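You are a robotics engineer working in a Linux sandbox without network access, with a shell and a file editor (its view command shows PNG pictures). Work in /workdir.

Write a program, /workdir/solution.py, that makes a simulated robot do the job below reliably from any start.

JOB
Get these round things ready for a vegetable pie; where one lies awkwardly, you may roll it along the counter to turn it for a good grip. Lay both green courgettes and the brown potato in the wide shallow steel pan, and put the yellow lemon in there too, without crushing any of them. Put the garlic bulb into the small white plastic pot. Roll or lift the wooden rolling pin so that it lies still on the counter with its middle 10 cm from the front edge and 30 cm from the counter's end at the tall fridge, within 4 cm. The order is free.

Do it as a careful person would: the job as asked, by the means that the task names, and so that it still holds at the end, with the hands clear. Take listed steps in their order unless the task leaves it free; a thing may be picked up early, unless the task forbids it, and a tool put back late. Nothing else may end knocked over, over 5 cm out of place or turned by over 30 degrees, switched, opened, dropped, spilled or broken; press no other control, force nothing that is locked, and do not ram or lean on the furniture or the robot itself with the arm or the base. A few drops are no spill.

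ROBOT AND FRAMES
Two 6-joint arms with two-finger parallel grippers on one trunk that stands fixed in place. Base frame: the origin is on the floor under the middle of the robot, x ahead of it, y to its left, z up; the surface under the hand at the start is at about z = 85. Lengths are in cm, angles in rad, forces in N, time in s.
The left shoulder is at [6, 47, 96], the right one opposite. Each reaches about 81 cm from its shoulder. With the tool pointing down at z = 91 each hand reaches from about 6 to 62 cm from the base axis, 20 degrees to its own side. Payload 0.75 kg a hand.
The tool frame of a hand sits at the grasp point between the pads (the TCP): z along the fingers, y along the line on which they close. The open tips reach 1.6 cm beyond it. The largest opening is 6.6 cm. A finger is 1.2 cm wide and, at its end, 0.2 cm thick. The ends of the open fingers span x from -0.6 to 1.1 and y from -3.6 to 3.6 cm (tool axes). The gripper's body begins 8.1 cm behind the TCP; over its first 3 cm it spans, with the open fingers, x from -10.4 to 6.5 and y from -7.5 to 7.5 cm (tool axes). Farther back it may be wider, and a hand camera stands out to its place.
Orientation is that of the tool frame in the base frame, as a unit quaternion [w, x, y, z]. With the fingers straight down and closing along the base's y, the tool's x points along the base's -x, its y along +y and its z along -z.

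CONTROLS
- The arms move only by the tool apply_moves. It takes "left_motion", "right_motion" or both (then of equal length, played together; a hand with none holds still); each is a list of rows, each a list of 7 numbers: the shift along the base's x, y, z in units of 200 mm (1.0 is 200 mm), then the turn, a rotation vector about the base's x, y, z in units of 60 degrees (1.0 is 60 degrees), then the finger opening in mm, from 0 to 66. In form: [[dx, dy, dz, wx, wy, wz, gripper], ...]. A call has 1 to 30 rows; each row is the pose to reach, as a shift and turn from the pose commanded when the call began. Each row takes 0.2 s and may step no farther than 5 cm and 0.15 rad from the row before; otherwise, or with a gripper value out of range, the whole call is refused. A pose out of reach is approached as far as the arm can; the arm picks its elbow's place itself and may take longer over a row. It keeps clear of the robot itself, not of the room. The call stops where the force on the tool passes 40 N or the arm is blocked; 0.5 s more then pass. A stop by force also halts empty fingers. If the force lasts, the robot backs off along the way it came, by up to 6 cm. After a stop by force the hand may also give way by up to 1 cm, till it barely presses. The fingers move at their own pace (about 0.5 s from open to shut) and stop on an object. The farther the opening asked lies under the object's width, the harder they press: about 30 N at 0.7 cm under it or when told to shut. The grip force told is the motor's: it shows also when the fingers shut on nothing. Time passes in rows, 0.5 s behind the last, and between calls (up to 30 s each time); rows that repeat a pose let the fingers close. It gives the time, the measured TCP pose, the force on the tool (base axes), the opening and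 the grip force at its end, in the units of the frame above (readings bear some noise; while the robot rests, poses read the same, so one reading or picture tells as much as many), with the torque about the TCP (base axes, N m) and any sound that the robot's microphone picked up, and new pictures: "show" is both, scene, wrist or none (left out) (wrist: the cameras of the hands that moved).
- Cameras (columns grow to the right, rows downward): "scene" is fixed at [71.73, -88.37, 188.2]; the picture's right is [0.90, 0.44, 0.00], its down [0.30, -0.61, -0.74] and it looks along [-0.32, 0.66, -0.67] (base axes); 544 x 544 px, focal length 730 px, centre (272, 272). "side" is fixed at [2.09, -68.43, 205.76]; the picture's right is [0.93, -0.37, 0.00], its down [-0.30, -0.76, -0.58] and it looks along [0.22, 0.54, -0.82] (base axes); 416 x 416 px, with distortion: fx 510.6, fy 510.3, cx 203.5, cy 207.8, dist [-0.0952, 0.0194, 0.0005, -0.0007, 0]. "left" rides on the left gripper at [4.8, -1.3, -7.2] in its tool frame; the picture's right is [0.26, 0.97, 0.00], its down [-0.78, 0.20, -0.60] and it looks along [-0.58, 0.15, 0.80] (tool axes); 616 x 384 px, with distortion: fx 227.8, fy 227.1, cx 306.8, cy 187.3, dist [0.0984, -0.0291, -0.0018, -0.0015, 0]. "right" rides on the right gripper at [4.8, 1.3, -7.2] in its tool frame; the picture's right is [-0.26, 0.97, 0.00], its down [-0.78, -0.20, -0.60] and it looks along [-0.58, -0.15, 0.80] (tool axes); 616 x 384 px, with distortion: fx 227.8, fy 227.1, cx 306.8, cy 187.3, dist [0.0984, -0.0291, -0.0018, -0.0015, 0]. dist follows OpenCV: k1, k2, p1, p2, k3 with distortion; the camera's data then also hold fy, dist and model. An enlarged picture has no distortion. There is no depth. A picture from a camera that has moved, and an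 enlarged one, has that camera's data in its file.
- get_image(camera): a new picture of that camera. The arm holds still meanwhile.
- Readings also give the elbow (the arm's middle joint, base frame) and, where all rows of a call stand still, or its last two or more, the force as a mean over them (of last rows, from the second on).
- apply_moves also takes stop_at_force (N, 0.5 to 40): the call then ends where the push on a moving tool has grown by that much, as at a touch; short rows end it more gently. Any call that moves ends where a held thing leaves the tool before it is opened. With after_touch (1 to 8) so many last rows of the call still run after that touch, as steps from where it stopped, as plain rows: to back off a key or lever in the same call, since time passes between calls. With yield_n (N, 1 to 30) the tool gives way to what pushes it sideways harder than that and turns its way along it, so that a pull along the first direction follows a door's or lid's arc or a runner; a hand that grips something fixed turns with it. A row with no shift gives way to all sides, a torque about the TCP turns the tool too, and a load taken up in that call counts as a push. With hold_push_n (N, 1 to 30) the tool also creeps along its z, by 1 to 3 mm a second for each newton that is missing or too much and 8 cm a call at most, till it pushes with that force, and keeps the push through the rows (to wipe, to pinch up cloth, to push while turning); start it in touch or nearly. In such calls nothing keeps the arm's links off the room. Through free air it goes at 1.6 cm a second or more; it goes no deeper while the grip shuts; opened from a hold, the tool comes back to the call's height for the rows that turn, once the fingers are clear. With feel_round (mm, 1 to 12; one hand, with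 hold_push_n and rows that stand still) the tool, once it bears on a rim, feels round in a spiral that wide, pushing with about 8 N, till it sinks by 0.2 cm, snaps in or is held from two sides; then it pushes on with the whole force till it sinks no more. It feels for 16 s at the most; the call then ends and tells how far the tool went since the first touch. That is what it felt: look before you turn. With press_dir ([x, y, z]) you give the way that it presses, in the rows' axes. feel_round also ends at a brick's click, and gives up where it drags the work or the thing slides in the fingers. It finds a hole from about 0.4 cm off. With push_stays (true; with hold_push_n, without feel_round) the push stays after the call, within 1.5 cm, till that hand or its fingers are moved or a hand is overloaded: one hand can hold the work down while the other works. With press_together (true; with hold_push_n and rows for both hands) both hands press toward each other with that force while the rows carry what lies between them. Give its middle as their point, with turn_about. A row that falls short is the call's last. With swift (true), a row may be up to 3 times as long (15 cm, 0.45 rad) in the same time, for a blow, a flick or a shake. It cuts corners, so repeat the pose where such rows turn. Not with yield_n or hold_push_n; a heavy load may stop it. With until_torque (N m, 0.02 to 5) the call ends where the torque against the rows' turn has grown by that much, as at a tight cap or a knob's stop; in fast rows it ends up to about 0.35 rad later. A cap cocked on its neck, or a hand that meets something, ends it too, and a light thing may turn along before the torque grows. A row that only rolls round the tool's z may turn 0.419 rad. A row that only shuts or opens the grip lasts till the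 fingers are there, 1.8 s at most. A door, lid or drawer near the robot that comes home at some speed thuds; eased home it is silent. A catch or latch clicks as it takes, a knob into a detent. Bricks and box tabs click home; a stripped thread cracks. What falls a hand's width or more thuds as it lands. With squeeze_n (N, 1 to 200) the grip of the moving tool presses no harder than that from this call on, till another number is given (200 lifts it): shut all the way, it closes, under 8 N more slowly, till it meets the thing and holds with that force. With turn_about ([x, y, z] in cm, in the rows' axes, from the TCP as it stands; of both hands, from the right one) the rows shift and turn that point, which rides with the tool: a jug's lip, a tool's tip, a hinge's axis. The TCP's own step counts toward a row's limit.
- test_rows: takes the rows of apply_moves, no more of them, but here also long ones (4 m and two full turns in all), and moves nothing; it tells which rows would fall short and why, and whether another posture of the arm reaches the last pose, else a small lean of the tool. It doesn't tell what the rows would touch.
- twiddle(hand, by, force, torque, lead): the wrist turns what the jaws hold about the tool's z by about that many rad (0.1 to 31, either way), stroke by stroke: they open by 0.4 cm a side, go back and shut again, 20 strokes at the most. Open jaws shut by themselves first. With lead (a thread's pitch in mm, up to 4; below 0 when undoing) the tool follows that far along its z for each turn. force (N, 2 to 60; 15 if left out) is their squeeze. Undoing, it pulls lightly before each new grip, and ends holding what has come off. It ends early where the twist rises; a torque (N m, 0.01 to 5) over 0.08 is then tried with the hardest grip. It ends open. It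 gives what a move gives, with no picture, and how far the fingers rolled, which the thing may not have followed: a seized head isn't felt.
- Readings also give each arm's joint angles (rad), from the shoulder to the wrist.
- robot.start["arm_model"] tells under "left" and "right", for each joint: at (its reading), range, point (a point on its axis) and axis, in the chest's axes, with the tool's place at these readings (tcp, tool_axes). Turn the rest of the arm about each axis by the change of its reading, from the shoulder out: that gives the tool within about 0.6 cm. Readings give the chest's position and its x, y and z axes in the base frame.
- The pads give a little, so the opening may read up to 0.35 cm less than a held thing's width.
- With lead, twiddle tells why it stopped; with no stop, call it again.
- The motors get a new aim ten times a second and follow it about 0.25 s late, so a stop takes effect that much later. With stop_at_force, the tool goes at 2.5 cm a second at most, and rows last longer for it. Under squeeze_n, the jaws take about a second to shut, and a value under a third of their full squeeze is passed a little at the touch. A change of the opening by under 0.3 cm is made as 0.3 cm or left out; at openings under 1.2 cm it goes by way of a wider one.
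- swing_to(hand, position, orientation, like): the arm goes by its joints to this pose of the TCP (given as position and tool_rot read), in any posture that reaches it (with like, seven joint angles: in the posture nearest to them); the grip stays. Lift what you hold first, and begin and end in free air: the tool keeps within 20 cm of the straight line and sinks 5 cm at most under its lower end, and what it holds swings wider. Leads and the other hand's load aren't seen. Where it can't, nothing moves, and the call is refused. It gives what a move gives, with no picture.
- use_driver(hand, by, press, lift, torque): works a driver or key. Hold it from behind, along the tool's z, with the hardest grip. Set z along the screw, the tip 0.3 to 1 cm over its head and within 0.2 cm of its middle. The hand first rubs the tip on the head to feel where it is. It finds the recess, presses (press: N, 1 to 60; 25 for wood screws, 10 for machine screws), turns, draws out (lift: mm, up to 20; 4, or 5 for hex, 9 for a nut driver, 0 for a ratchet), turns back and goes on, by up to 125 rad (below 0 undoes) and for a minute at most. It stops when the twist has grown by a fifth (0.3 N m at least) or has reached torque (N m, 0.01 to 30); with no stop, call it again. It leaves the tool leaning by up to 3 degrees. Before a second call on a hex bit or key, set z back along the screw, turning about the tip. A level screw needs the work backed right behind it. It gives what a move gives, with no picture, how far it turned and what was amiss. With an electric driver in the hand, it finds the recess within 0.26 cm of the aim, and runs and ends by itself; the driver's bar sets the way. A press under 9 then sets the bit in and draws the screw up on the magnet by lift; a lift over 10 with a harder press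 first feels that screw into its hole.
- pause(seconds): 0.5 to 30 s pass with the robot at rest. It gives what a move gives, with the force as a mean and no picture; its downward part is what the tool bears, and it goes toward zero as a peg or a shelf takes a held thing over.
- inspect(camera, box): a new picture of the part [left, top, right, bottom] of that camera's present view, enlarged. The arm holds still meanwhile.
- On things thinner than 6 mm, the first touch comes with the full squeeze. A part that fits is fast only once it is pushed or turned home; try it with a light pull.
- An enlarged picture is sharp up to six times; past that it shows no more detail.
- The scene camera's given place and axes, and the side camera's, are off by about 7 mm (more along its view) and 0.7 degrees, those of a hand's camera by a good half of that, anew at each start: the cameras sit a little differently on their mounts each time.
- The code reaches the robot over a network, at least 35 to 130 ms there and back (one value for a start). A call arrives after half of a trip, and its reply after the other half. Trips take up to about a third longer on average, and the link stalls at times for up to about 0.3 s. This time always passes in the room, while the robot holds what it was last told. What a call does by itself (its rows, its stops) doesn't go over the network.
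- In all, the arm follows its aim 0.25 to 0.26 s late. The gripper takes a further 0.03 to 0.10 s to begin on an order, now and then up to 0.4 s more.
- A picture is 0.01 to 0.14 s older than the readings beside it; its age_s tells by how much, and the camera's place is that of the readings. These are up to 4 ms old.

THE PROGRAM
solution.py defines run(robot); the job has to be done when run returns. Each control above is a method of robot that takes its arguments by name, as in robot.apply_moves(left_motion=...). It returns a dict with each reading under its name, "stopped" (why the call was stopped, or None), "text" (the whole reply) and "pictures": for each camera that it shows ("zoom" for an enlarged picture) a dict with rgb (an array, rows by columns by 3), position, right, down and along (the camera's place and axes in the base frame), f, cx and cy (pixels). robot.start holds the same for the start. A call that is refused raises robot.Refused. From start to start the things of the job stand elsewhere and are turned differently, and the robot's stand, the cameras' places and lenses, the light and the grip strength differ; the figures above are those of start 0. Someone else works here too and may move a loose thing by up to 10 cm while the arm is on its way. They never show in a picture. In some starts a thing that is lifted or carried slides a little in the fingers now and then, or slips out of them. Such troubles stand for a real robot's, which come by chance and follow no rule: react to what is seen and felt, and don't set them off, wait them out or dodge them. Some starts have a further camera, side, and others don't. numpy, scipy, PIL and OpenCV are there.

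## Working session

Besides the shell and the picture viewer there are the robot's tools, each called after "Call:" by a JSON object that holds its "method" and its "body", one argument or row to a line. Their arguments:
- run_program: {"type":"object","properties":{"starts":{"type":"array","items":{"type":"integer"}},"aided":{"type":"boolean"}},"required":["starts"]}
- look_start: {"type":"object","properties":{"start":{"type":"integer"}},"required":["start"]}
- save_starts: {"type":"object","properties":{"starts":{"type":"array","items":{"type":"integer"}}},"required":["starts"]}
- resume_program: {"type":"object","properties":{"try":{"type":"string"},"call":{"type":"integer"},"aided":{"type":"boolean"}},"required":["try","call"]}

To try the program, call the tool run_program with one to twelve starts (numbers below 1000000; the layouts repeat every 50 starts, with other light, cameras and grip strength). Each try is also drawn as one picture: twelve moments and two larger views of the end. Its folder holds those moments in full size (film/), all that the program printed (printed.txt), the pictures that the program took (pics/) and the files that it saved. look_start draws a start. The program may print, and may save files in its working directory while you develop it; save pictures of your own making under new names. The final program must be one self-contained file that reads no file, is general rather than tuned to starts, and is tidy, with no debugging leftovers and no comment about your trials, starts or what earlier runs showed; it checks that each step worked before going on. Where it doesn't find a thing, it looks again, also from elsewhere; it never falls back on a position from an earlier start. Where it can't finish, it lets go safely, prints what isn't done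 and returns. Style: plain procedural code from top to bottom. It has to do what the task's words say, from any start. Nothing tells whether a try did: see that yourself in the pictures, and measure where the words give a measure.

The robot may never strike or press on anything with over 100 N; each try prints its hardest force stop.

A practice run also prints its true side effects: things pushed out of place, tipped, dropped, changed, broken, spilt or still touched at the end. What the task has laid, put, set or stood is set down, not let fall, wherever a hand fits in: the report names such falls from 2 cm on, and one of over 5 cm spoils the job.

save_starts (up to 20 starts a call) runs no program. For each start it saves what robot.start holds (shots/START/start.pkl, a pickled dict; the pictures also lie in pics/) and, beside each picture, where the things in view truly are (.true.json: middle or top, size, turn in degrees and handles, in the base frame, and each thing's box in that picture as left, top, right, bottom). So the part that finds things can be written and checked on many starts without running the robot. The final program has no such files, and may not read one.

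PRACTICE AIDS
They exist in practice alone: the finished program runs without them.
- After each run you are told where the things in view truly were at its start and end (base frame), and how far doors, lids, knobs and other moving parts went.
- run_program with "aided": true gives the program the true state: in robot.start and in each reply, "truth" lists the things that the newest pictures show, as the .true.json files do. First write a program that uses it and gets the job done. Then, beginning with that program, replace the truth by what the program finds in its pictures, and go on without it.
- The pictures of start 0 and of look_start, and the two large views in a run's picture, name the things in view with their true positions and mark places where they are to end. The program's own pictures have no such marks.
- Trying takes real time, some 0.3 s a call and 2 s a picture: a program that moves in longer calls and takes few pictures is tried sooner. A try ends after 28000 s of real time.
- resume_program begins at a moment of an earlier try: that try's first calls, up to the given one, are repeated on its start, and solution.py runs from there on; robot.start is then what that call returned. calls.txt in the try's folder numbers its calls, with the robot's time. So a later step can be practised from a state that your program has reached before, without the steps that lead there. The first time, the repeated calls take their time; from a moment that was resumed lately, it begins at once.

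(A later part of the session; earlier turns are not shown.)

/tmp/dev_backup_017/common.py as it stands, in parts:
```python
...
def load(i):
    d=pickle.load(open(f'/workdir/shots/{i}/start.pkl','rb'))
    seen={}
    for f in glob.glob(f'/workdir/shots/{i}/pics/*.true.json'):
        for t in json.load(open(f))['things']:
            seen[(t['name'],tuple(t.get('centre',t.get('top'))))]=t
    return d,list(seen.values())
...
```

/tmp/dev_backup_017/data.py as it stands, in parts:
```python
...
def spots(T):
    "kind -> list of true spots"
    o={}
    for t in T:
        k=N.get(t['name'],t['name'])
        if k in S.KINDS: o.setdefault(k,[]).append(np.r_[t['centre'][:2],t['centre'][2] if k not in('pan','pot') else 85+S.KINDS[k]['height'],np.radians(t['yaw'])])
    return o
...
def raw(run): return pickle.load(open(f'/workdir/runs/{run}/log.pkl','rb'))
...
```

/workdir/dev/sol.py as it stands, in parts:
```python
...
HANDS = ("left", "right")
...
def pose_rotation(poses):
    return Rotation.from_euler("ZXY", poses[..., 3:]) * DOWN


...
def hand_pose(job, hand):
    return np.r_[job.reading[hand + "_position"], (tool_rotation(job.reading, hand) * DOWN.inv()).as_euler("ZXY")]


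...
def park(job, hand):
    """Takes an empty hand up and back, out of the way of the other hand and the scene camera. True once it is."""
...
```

View /workdir/dev/a.jpg

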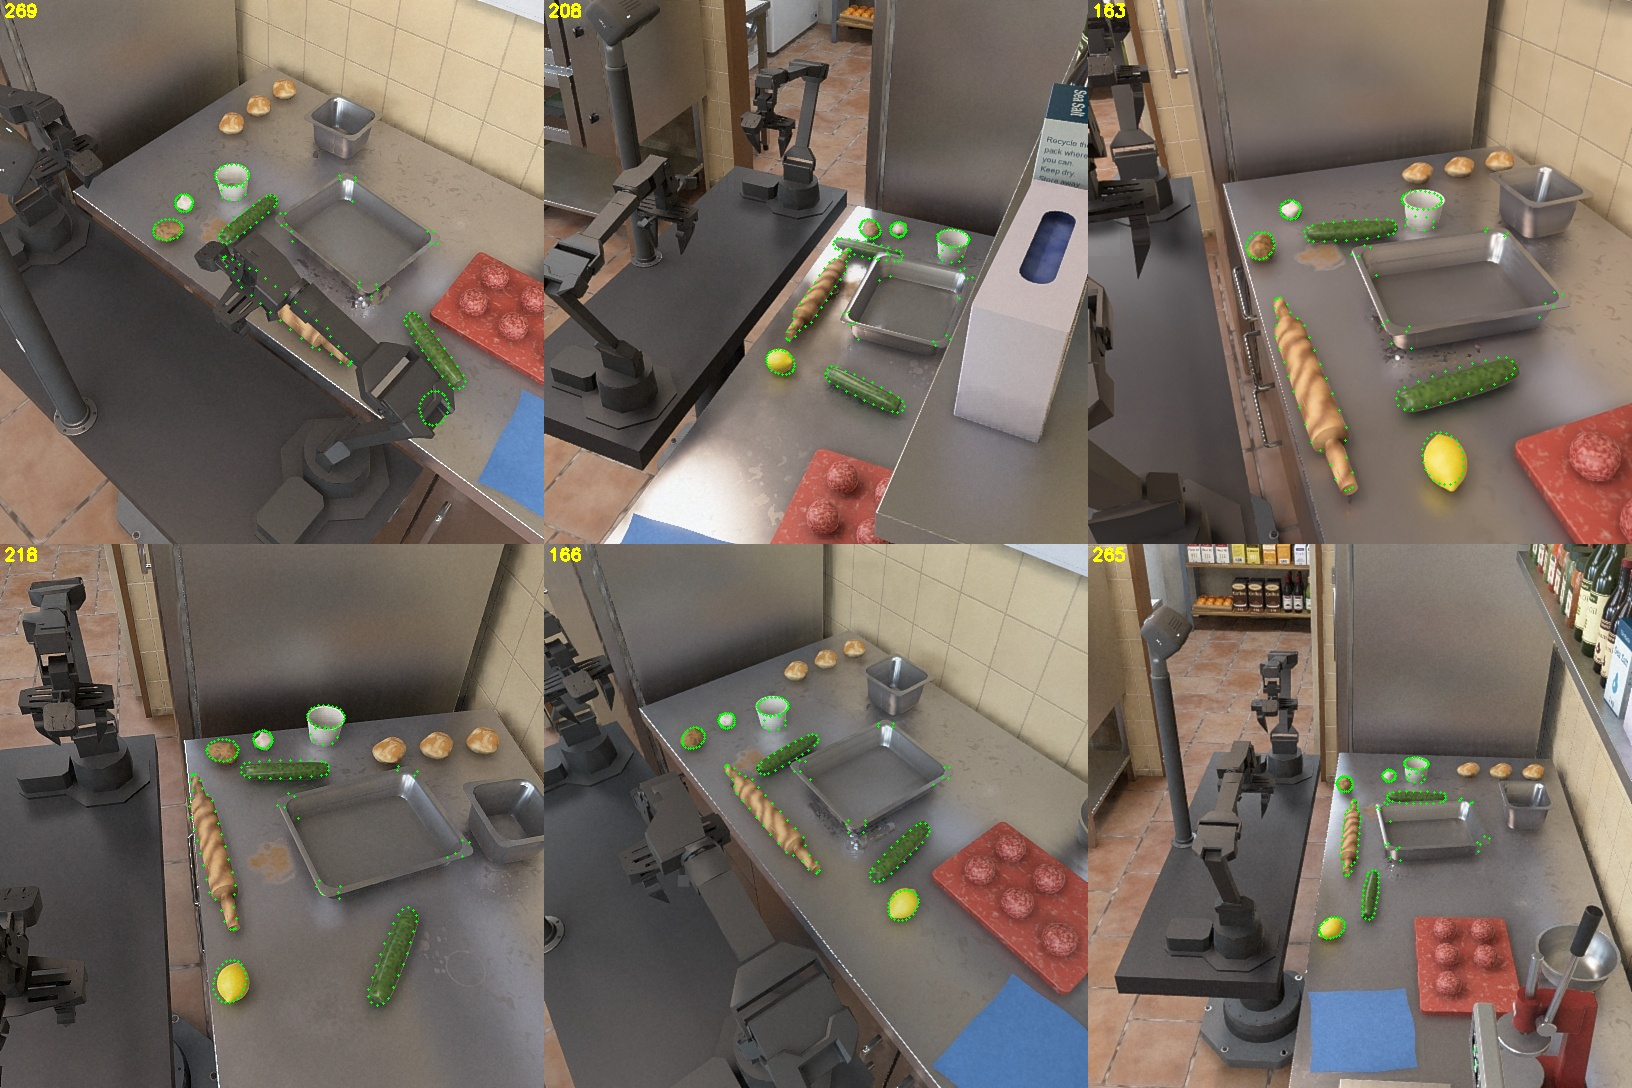

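```bash
cd /workdir/dev && export OMP_NUM_THREADS=1; cat > t_start.py <<'E'
from data import *
from scipy.spatial.transform import Rotation as R
class Bot:
    class Refused(Exception): pass
    def __init__(s,job): s.job=job; s.worst=[0,0]; s.path={h:[] for h in S.HANDS}
    def apply_moves(s,show=None,**k):
        (key,rows),=k.items(); h=key[:-7]; rows=np.array(rows); a=s.job.aim[h]
        P=np.vstack([np.zeros(3),rows[:,:3]*20]); T=R.from_rotvec(np.vstack([np.zeros(3),rows[:,3:6]*np.pi/3]))
        s.worst=np.maximum(s.worst,[np.linalg.norm(np.diff(P,axis=0),axis=1).max(),(T[1:]*T[:-1].inv()).magnitude().max()])
        s.path[h]+=list(a[:3]+P)
        r=dict(s.job.reading,stopped=None,text=''); r[h+'_position']=a[:3]+P[-1]; r[h+'_tool_rot']=np.roll((T[-1]*S.pose_rotation(a)).as_quat(),1); return r
W=[]
for i in sorted(int(os.path.basename(p)) for p in glob.glob('/workdir/shots/*')):
    d=pickle.load(open(f'/workdir/shots/{i}/start.pkl','rb'))
    job=NS(reading=d,opening=dict.fromkeys(S.HANDS,6.6)); job.aim={h:S.hand_pose(job,h) for h in S.HANDS}; job.robot=Bot(job)
    a={h:job.aim[h].copy() for h in S.HANDS}
    ok=[S.park(job,h) for h in S.HANDS[::-1]]
    P=np.array(job.robot.path['right']); dist=np.linalg.norm(P[:,:2]-a['left'][:2],axis=1)
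    W.append([*job.robot.worst,dist.min(),dist[0]-dist.min(),all(ok),*a['left'][:3],*a['right'][:3],*np.abs(a['left'][3:]),P[:,2].max()])
W=np.array(W); print(W.min(0)); print(W.max(0))
print(d['arm_model']['right'])
E
python t_start.py 2>&1 | cut -c1-900 | head
```

```text
[  2.33   0.13  18.28   0.     1.    25.75   6.18 109.98  25.71 -71.39 107.69   0.     0.     0.   112.  ]
[  4.     0.13  77.    44.43   1.    39.39  46.75 120.52  39.83  -2.75 115.89   0.     0.01   0.01 120.65]
{'at': [0.87127, 0.14591, 0.0, 1.10497, 0.00035, 1.90223, 0.86917], 'range': [[-3.05433, 3.05433], [-1.81514, 1.22173], [0.0, 0.0], [0.03491, 3.10669], [-3.05433, 3.05433], [-1.8326, 2.19911], [-3.05433, 3.05433]], 'point': [[6.0, -47.0, -4.81], [6.0, -47.0, 0.0], [6.0, -47.0, 0.0], [12.6, -39.15, 28.82], [24.83, -24.63, 35.1], [30.94, -17.36, 38.25], [30.86, -17.45, 27.77]], 'axis': [[0.0, 0.0, 1.0], [-0.7651, 0.6439, 0.0], [0.0, 0.0, 0.0], [-0.7651, 0.6439, 0.0], [0.6112, 0.7263, 0.3144], [-0.7652, 0.6438, 0.0003], [-0.0077, -0.0086, -0.9999]], 'slides': [False, False, False, False, False, False, False], 'tcp': [30.79, -17.54, 18.28], 'tool_axes': [[-1.0, -0.0014, 0.0069], [-0.0015, 1.0, -0.0086], [-0.0069, -0.0086, -0.9999]]}
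```

Call:
{"method": "run_program", "body": {
  "starts": [269,208,215,110,265,163],
  "aided": true
}}

```text
start 269: the program ran to its end; ended at 438 s after 223 calls; force stops 0; side effects: none; picture: runs/018_start269/film.png
truly, at the start (base frame, cm): courgette middle [40.3, -47.3, 87.1], turned -114.0 degrees; wide steel pan middle [55.0, -15.3, 88.2], turned -97.0 degrees; courgette middle [43.0, 9.8, 87.1], turned 0.0 degrees; unpeeled potato middle [26.3, 22.2, 87.4], turned -33.0 degrees; garlic middle [35.9, 26.5, 87.1], turned 80.0 degrees; deli pot middle [49.0, 21.3, 88.1], turned -16.0 degrees; lemon middle [28.1, -54.9, 87.6], turned -162.0 degrees; rolling pin middle [27.0, -15.7, 87.6], turned -95.0 degrees; cooled counter top top [61.0, -40.0, 85.0], turned -90.0 degrees
truly, at the end (base frame, cm): courgette middle [54.4, -15.0, 87.5], turned 178.0 degrees; wide steel pan middle [55.0, -15.3, 88.2], turned -97.0 degrees; courgette middle [55.4, -5.4, 87.1], turned 11.0 degrees; unpeeled potato middle [58.5, -21.8, 87.8], turned 40.0 degrees; garlic middle [48.8, 21.5, 87.5], turned 34.0 degrees; deli pot middle [48.9, 21.3, 88.1], turned -15.0 degrees; lemon middle [49.2, -22.1, 87.9], turned -151.0 degrees; rolling pin middle [30.5, 23.7, 87.6], turned -89.0 degrees; cooled counter top top [61.0, -40.0, 85.0], turned -90.0 degrees
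truly, parts that move: top cold drawer slides from 0 (shut) to 460 (open) mm: 0 at the start, 0 to 0 on the way, 0 at the end
PAN@29 SEARCH rolling pin@39 SEARCH lemon@41 SEARCH garlic@46 gar:l SEARCH rolling pin@76 lem:r SEARCH rolling pin@107 sec:r fir:r pot:l pot:r rol:l All is in place.

start 208: the program ran to its end; ended at 325 s after 173 calls; force stops 0; side effects: none; picture: runs/018_start208/film.png
truly, at the start (base frame, cm): courgette middle [55.5, -27.3, 87.1], turned -12.0 degrees; wide steel pan middle [56.2, 4.3, 88.2], turned -88.0 degrees; courgette middle [37.5, 25.4, 87.1], turned -178.0 degrees; unpeeled potato middle [34.6, 35.7, 87.4], turned 138.0 degrees; garlic middle [42.3, 39.0, 87.1], turned -162.0 degrees; deli pot middle [59.5, 34.8, 88.1], turned -164.0 degrees; lemon middle [34.8, -27.0, 87.6], turned -14.0 degrees; rolling pin middle [33.0, 1.7, 87.6], turned -90.0 degrees; cooled counter top top [66.0, -45.0, 85.0], turned -90.0 degrees; mince portion middle [61.0, -63.0, 88.9], turned 67.0 degrees; wiping cloth middle [40.2, -85.1, 85.0], its own corners [[26.3, -74.4, 85.1], [29.2, -98.2, 85.1], [53.2, -95.5, 85.1], [50.3, -71.8, 85.1]], 100% lying open; mince portion middle [61.0, -73.0, 88.9], turned 56.0 degrees; mince portion middle [61.0, -53.0, 88.9], turned -174.0 degrees; prep board middle [66.0, -63.0, 85.9], turned -88.0 degrees; mince portion middle [71.0, -63.0, 88.9], turned -101.0 degrees; mince portion middle [71.0, -53.0, 88.9], turned 175.0 degrees
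truly, at the end (base frame, cm): courgette middle [58.7, -0.9, 87.5], turned 45.0 degrees; wide steel pan middle [56.2, 4.3, 88.2], turned -88.0 degrees; courgette middle [56.8, 12.1, 87.5], turned -163.0 degrees; unpeeled potato middle [51.4, 4.2, 87.8], turned -174.0 degrees; garlic middle [59.7, 34.5, 87.4], turned 155.0 degrees; deli pot middle [59.1, 34.6, 88.1], turned -159.0 degrees; lemon middle [49.5, -2.6, 88.0], turned 2.0 degrees; rolling pin middle [35.7, 19.6, 87.5], turned -91.0 degrees; cooled counter top top [66.0, -45.0, 85.0], turned -90.0 degrees
truly, parts that move: top cold drawer slides from 0 (shut) to 460 (open) mm: 0 at the start, 0 to 0 on the way, 0 at the end
PAN@30 SEARCH second courgette@35 gar:l pot:l sec:l lem:r fir:r rol:l All is in place.

start 215: the program ran to its end; ended at 358 s after 193 calls; force stops 0; side effects: none; picture: runs/018_start215/film.png
truly, at the start (base frame, cm): courgette middle [40.3, -27.9, 87.1], turned -93.0 degrees; wide steel pan middle [58.4, 3.4, 88.2], turned 9.0 degrees; courgette middle [54.5, 25.5, 87.1], turned -179.0 degrees; unpeeled potato middle [29.0, 32.8, 87.4], turned 101.0 degrees; garlic middle [44.7, 40.0, 87.1], turned -14.0 degrees; deli pot middle [54.4, 42.3, 88.1], turned 37.0 degrees; lemon middle [30.4, -43.5, 87.6], turned -142.0 degrees; rolling pin middle [33.0, 0.6, 87.6], turned -90.0 degrees; cooled counter top top [66.0, -35.0, 85.0], turned -90.0 degrees
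truly, at the end (base frame, cm): courgette middle [55.3, 1.5, 87.5], turned -7.0 degrees; wide steel pan middle [58.2, 3.2, 88.2], turned 9.0 degrees; courgette middle [61.6, 6.6, 87.5], turned 159.0 degrees; unpeeled potato middle [48.6, 8.2, 87.8], turned 106.0 degrees; garlic middle [54.4, 42.0, 87.5], turned -43.0 degrees; deli pot middle [54.2, 41.8, 88.1], turned 34.0 degrees; lemon middle [51.7, -3.8, 87.9], turned -82.0 degrees; rolling pin middle [35.3, 30.5, 87.5], turned -91.0 degrees; cooled counter top top [66.0, -35.0, 85.0], turned -90.0 degrees
truly, parts that move: top cold drawer slides from 0 (shut) to 460 (open) mm: 0 at the start, 0 to 0 on the way, 0 at the end
PAN@31 gar:l pot:l lem:r sec:l rol:l fir:r fir:l All is in place.

start 110: the program ran to its end; ended at 432 s after 229 calls; force stops 3, the hardest at 40 N; side effects: none; picture: runs/018_start110/film.png
truly, at the start (base frame, cm): courgette middle [63.0, -24.1, 87.1], turned -99.0 degrees; wide steel pan middle [64.3, 5.9, 88.2], turned -91.0 degrees; courgette middle [45.4, 22.5, 87.1], turned 86.0 degrees; unpeeled potato middle [33.4, 42.6, 87.4], turned -26.0 degrees; garlic middle [44.4, 43.5, 87.1], turned 171.0 degrees; deli pot middle [56.3, 39.1, 88.1], turned 167.0 degrees; lemon middle [44.7, -36.4, 87.6], turned 145.0 degrees; rolling pin middle [35.0, 6.5, 87.6], turned -96.0 degrees; cooled counter top top [71.0, -45.0, 85.0], turned -90.0 degrees; wiping cloth middle [45.2, -85.1, 85.0], its own corners [[31.3, -74.4, 85.1], [34.2, -98.2, 85.1], [58.2, -95.5, 85.1], [55.3, -71.8, 85.1]], 100% lying open; mince portion middle [66.0, -63.0, 88.9], turned 67.0 degrees; mince portion middle [66.0, -73.0, 88.9], turned 56.0 degrees; mince portion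 middle [66.0, -53.0, 88.9], turned -174.0 degrees; prep board middle [71.0, -63.0, 85.9], turned -88.0 degrees; mince portion middle [76.0, -63.0, 88.9], turned -101.0 degrees; mince portion middle [76.0, -53.0, 88.9], turned 175.0 degrees
truly, at the end (base frame, cm): courgette middle [67.4, 11.1, 87.1], turned -49.0 degrees; wide steel pan middle [63.4, 5.7, 88.2], turned -93.0 degrees; courgette middle [63.7, 4.6, 87.1], turned 162.0 degrees; unpeeled potato middle [57.6, 11.2, 87.8], turned -3.0 degrees; garlic middle [56.3, 39.5, 87.4], turned 145.0 degrees; deli pot middle [56.4, 39.7, 88.1], turned 171.0 degrees; lemon middle [61.4, -3.2, 87.9], turned -122.0 degrees; rolling pin middle [40.5, 19.3, 87.6], turned -88.0 degrees; cooled counter top top [71.0, -45.0, 85.0], turned -90.0 degrees
truly, parts that move: top cold drawer slides from 0 (shut) to 460 (open) mm: 0 at the start, 0 to 0 on the way, 0 at the end
PAN@30 gar:l pot:l lem:r STOP 97 stopped in row 2 (right hand):; sec:r rol:l sec:l STOP 173 stopped in row 2 (left hand): ; fir:l STOP 202 stopped in row 2 (left hand): ; rol:l All is in place.

start 265: the program ran to its end; ended at 310 s after 168 calls; force stops 0; side effects: none; picture: runs/018_start265/film.png
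truly, at the start (base frame, cm): courgette middle [40.3, -27.9, 87.1], turned -93.0 degrees; wide steel pan middle [58.4, 3.4, 88.2], turned 9.0 degrees; courgette middle [54.5, 25.5, 87.1], turned -179.0 degrees; unpeeled potato middle [29.0, 32.8, 87.4], turned 101.0 degrees; garlic middle [44.7, 39.9, 87.1], turned -14.0 degrees; deli pot middle [54.4, 42.3, 88.1], turned 37.0 degrees; lemon middle [30.4, -43.5, 87.6], turned -142.0 degrees; rolling pin middle [33.0, 0.6, 87.6], turned -90.0 degrees; cooled counter top top [66.0, -35.0, 85.0], turned -90.0 degrees
truly, at the end (base frame, cm): courgette middle [55.9, -3.5, 87.5], turned -155.0 degrees; wide steel pan middle [58.4, 3.2, 88.2], turned 9.0 degrees; courgette middle [60.3, 5.7, 87.5], turned 162.0 degrees; unpeeled potato middle [48.5, 4.2, 87.8], turned -162.0 degrees; garlic middle [54.2, 41.7, 87.4], turned -37.0 degrees; deli pot middle [54.2, 41.6, 88.1], turned 33.0 degrees; lemon middle [48.5, -1.8, 87.9], turned -179.0 degrees; rolling pin middle [34.7, 30.9, 87.6], turned -90.0 degrees; cooled counter top top [66.0, -35.0, 85.0], turned -90.0 degrees
truly, parts that move: top cold drawer slides from 0 (shut) to 460 (open) mm: 0 at the start, 0 to 0 on the way, 0 at the end
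PAN@31 gar:l pot:l lem:r sec:l fir:r rol:l All is in place.

start 163: the program ran to its end; ended at 414 s after 223 calls; force stops 0; side effects: none; picture: runs/018_start163/film.png
truly, at the start (base frame, cm): courgette middle [50.8, -35.0, 87.1], turned 4.0 degrees; wide steel pan middle [59.7, -13.9, 88.2], turned -4.0 degrees; courgette middle [48.9, 13.5, 87.1], turned 171.0 degrees; unpeeled potato middle [28.9, 13.1, 87.4], turned 69.0 degrees; garlic middle [38.3, 26.8, 87.1], turned 76.0 degrees; deli pot middle [66.1, 14.9, 88.1], turned 176.0 degrees; lemon middle [42.7, -47.1, 87.6], turned -102.0 degrees; rolling pin middle [29.1, -27.2, 87.6], turned -89.0 degrees; cooled counter top top [66.0, -45.0, 85.0], turned -90.0 degrees
truly, at the end (base frame, cm): courgette middle [58.9, -14.1, 87.5], turned 72.0 degrees; wide steel pan middle [59.7, -13.9, 88.2], turned -4.0 degrees; courgette middle [68.0, -17.3, 87.1], turned 57.0 degrees; unpeeled potato middle [54.0, -7.9, 87.8], turned 40.0 degrees; garlic middle [66.7, 15.7, 87.1], turned 126.0 degrees; deli pot middle [65.5, 15.7, 88.1], turned 176.0 degrees; lemon middle [49.9, -17.1, 88.0], turned 177.0 degrees; rolling pin middle [34.7, 20.5, 87.6], turned -87.0 degrees; cooled counter top top [66.0, -45.0, 85.0], turned -90.0 degrees
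truly, parts that move: top cold drawer slides from 0 (shut) to 460 (open) mm: 0 at the start, 0 to 0 on the way, 0 at the end
PAN@30 lem:r pot:r fir:r STOP 107 stopped in row 7 (left hand): ; gar:l FAIL@107 gar:l sec:l sec:r rol:r rol:l All is in place.
```

```bash
cd /workdir/dev; export OMP_NUM_THREADS=1; cat > t_moved.py <<'E'
"things whose true place jumped while not being the one in work"
from data import *
runs=sorted(os.path.basename(d) for p in sys.argv[1].split(',') for d in glob.glob(f'/workdir/runs/{p}*'))
for run in runs:
    try: L=raw(run)
    except Exception: continue
    last={}; out=[]; shut=[]
    for i,r in enumerate(L):
        if r['call']=='apply_moves':
            h='left' if 'left_motion' in r['args'] else 'right'
            if r[h+'_opening']<6.3 and r[h+'_opening']>2: shut.append((i,np.array(r[h+'_position'])))
        for k,ss in spots(r.get('truth') or []).items():
            for s in ss:
                c=[(np.linalg.norm(s[:2]-o[:2]),n,j) for n,(j,o) in enumerate(last.get(k,[]))]
                if not c or k=='courgette' and len(c)<2 and min(c)[0]>12: last.setdefault(k,[]).append((i,s)); continue
                d,n,j=min(c); o=last[k][n][1]
                if d>2.5 and not any(j<=m<=i and min(np.linalg.norm(p[:2]-o[:2]),np.linalg.norm(p[:2]-s[:2]))<3.5 for m,p in shut): out.append(f'{k} {j}-{i} {o[:2].round()}>{s[:2].round()}')
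                last[k][n]=(i,s)
    if out: print(run,out[:5])
E
python t_moved.py 010,011,012,013,017,018 | cut -c1-260 | head -30
```

```text
010_start53 ['courgette 157-157 [46. 24.]>[47. 17.]', 'courgette 166-166 [47. 24.]>[47. 17.]', 'courgette 166-167 [47. 17.]>[47. 24.]', 'courgette 167-167 [47. 24.]>[47. 17.]', 'courgette 167-168 [47. 17.]>[47. 24.]']
010_start54 ['courgette 159-159 [61. 10.]>[66. 16.]', 'courgette 168-168 [63.  9.]>[66. 16.]', 'courgette 168-169 [66. 16.]>[63.  9.]', 'courgette 169-169 [63.  9.]>[66. 16.]', 'courgette 169-170 [66. 16.]>[63.  9.]']
010_start55 ['courgette 134-134 [56. -8.]>[55.  6.]', 'courgette 143-143 [56. -8.]>[56.  3.]', 'courgette 143-144 [56.  3.]>[56. -8.]', 'courgette 144-144 [56. -8.]>[56.  3.]', 'courgette 144-145 [56.  3.]>[56. -8.]']
010_start57 ['courgette 191-191 [62. 13.]>[57.  6.]', 'courgette 200-200 [65. 12.]>[57.  6.]', 'courgette 200-201 [57.  6.]>[65. 12.]', 'courgette 201-201 [65. 12.]>[57.  6.]', 'courgette 201-202 [57.  6.]>[65. 12.]']
010_start60 ['courgette 163-163 [64. 15.]>[63.  6.]', 'courgette 172-172 [66. 13.]>[63.  6.]', 'courgette 172-173 [63.  6.]>[66. 13.]', 'courgette 173-173 [66. 13.]>[63.  6.]', 'courgette 173-174 [63.  6.]>[66. 13.]']
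010_start61 ['courgette 210-210 [ 53. -11.]>[ 57. -10.]', 'courgette 219-219 [ 53. -11.]>[59. -8.]', 'courgette 219-220 [59. -8.]>[ 53. -11.]', 'courgette 220-220 [ 53. -11.]>[59. -8.]', 'courgette 220-221 [59. -8.]>[ 53. -11.]']
010_start63 ['courgette 154-154 [ 59. -14.]>[ 64. -17.]', 'courgette 163-163 [ 59. -14.]>[ 68. -17.]', 'courgette 163-164 [ 68. -17.]>[ 59. -14.]', 'courgette 164-164 [ 59. -14.]>[ 68. -17.]', 'courgette 164-165 [ 68. -17.]>[ 59. -14.]']
010_start66 ['courgette 180-180 [59. -6.]>[ 61. -13.]', 'courgette 189-189 [59. -6.]>[ 63. -11.]', 'courgette 189-190 [ 63. -11.]>[59. -6.]', 'courgette 190-190 [59. -6.]>[ 63. -11.]', 'courgette 190-191 [ 63. -11.]>[59. -6.]']
010_start67 ['courgette 159-159 [63. 12.]>[57. 11.]', 'courgette 168-168 [65. 12.]>[57. 11.]', 'courgette 168-169 [57. 11.]>[65. 12.]', 'courgette 169-169 [65. 12.]>[57. 11.]', 'courgette 169-170 [57. 11.]>[65. 12.]']
010_start68 ['courgette 271-271 [62. 16.]>[64. 21.]', 'courgette 280-280 [65. 14.]>[64. 21.]', 'courgette 280-281 [64. 21.]>[65. 14.]', 'courgette 281-281 [65. 14.]>[64. 21.]', 'courgette 281-282 [64. 21.]>[65. 14.]']
012_start52 ['courgette 130-130 [ 62. -11.]>[47. -4.]', 'courgette 146-146 [ 62. -10.]>[48. -6.]', 'courgette 146-147 [48. -6.]>[ 62. -10.]', 'courgette 147-147 [ 62. -10.]>[48. -6.]', 'courgette 147-148 [48. -6.]>[ 62. -10.]']
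012_start58 ['courgette 128-128 [57. -3.]>[56. 13.]', 'courgette 139-139 [58. -1.]>[56. 13.]', 'courgette 139-140 [56. 13.]>[58. -1.]', 'courgette 140-140 [58. -1.]>[56. 13.]', 'courgette 140-141 [56. 13.]>[58. -1.]']
012_start59 ['courgette 128-128 [57.  0.]>[ 62. -10.]', 'courgette 134-134 [57.  0.]>[64. -8.]', 'courgette 134-135 [64. -8.]>[57.  0.]', 'courgette 135-135 [57.  0.]>[64. -8.]', 'courgette 135-136 [64. -8.]>[57.  0.]']
013_start104 ['courgette 84-84 [ 58. -11.]>[59. 10.]', 'courgette 90-90 [ 58. -11.]>[61.  8.]', 'courgette 90-91 [61.  8.]>[ 58. -11.]', 'courgette 91-91 [ 58. -11.]>[61.  8.]', 'courgette 91-92 [61.  8.]>[ 58. -11.]']
013_start111 ['courgette 154-154 [ 50. -11.]>[ 55. -12.]', 'courgette 165-165 [ 50. -11.]>[ 57. -11.]', 'courgette 165-166 [ 57. -11.]>[ 50. -11.]', 'courgette 166-166 [ 50. -11.]>[ 57. -11.]', 'courgette 166-167 [ 57. -11.]>[ 50. -11.]']
013_start112 ['courgette 128-128 [54. -1.]>[54. 15.]', 'courgette 141-141 [56.  1.]>[54. 15.]', 'courgette 141-142 [54. 15.]>[56.  1.]', 'courgette 142-142 [56.  1.]>[54. 15.]', 'courgette 142-143 [54. 15.]>[56.  1.]']
013_start115 ['courgette 224-224 [54.  0.]>[52.  8.]', 'courgette 235-235 [56.  2.]>[52.  8.]', 'courgette 235-236 [52.  8.]>[56.  2.]', 'courgette 236-236 [56.  2.]>[52.  8.]', 'courgette 236-237 [52.  8.]>[56.  2.]']
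013_start118 ['courgette 155-155 [65. 18.]>[60. 15.]', 'courgette 166-166 [67. 16.]>[60. 15.]', 'courgette 166-167 [60. 15.]>[67. 16.]', 'courgette 167-167 [67. 16.]>[60. 15.]', 'courgette 167-168 [60. 15.]>[67. 16.]']
013_start119 ['courgette 81-81 [ 53. -17.]>[43. 10.]', 'courgette 87-87 [ 55. -16.]>[43. 10.]', 'courgette 87-88 [43. 10.]>[ 55. -16.]', 'courgette 88-88 [ 55. -16.]>[43. 10.]', 'courgette 88-89 [43. 10.]>[ 55. -16.]']
018_start110 ['courgette 160-160 [65. 12.]>[45. 22.]', 'courgette 173-173 [67. 11.]>[45. 22.]', 'courgette 173-174 [45. 22.]>[67. 11.]', 'courgette 174-174 [67. 11.]>[45. 22.]', 'courgette 174-175 [45. 22.]>[67. 11.]']
018_start163 ['courgette 167-167 [ 59. -14.]>[ 65. -18.]', 'courgette 178-178 [ 59. -14.]>[ 68. -17.]', 'courgette 178-179 [ 68. -17.]>[ 59. -14.]', 'courgette 179-179 [ 59. -14.]>[ 68. -17.]', 'courgette 179-180 [ 68. -17.]>[ 59. -14.]']
018_start208 ['courgette 136-136 [57. -3.]>[57. 12.]', 'courgette 147-147 [59. -1.]>[57. 12.]', 'courgette 147-148 [57. 12.]>[59. -1.]', 'courgette 148-148 [59. -1.]>[57. 12.]', 'courgette 148-149 [57. 12.]>[59. -1.]']
018_start215 ['courgette 178-178 [54.  3.]>[62.  7.]', 'courgette 189-189 [55.  2.]>[62.  7.]', 'courgette 189-190 [62.  7.]>[55.  2.]', 'courgette 190-190 [55.  2.]>[62.  7.]', 'courgette 190-191 [62.  7.]>[55.  2.]']
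018_start265 ['courgette 130-130 [54. -5.]>[60.  6.]', 'courgette 141-141 [56. -4.]>[60.  6.]', 'courgette 141-142 [60.  6.]>[56. -4.]', 'courgette 142-142 [56. -4.]>[60.  6.]', 'courgette 142-143 [60.  6.]>[56. -4.]']
018_start269 ['courgette 118-118 [ 52. -17.]>[43. 10.]', 'courgette 124-124 [ 54. -15.]>[43. 10.]', 'courgette 124-125 [43. 10.]>[ 54. -15.]', 'courgette 125-125 [ 54. -15.]>[43. 10.]', 'courgette 125-126 [43. 10.]>[ 54. -15.]']
```

```bash
cd /workdir/dev && export OMP_NUM_THREADS=1; python - <<'E'
s=open('t_moved.py').read()
s=s.replace("""            for s in ss:
""","""            if k=='courgette':
                if len(ss)<2: continue
                if len(last.get(k,[]))<2: last[k]=[(i,s) for s in ss]; continue
                D=lambda a,b:min(np.linalg.norm(a[:2]-b[1][:2]),3)
                if D(ss[0],last[k][1])+D(ss[1],last[k][0])<D(ss[0],last[k][0])+D(ss[1],last[k][1]): ss=ss[::-1]
            for m_,s in enumerate(ss):
""").replace("d,n,j=min(c);","d,n,j=c[m_];").replace(" or k=='courgette' and len(c)<2 and min(c)[0]>12","")
open('t_moved.py','w').write(s)
E
python t_moved.py 010,011,012,013,017,018 | cut -c1-200 | head -14
```

```text
013_start119 ['rolling pin 192-193 [ 27. -14.]>[31. 18.]']
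```

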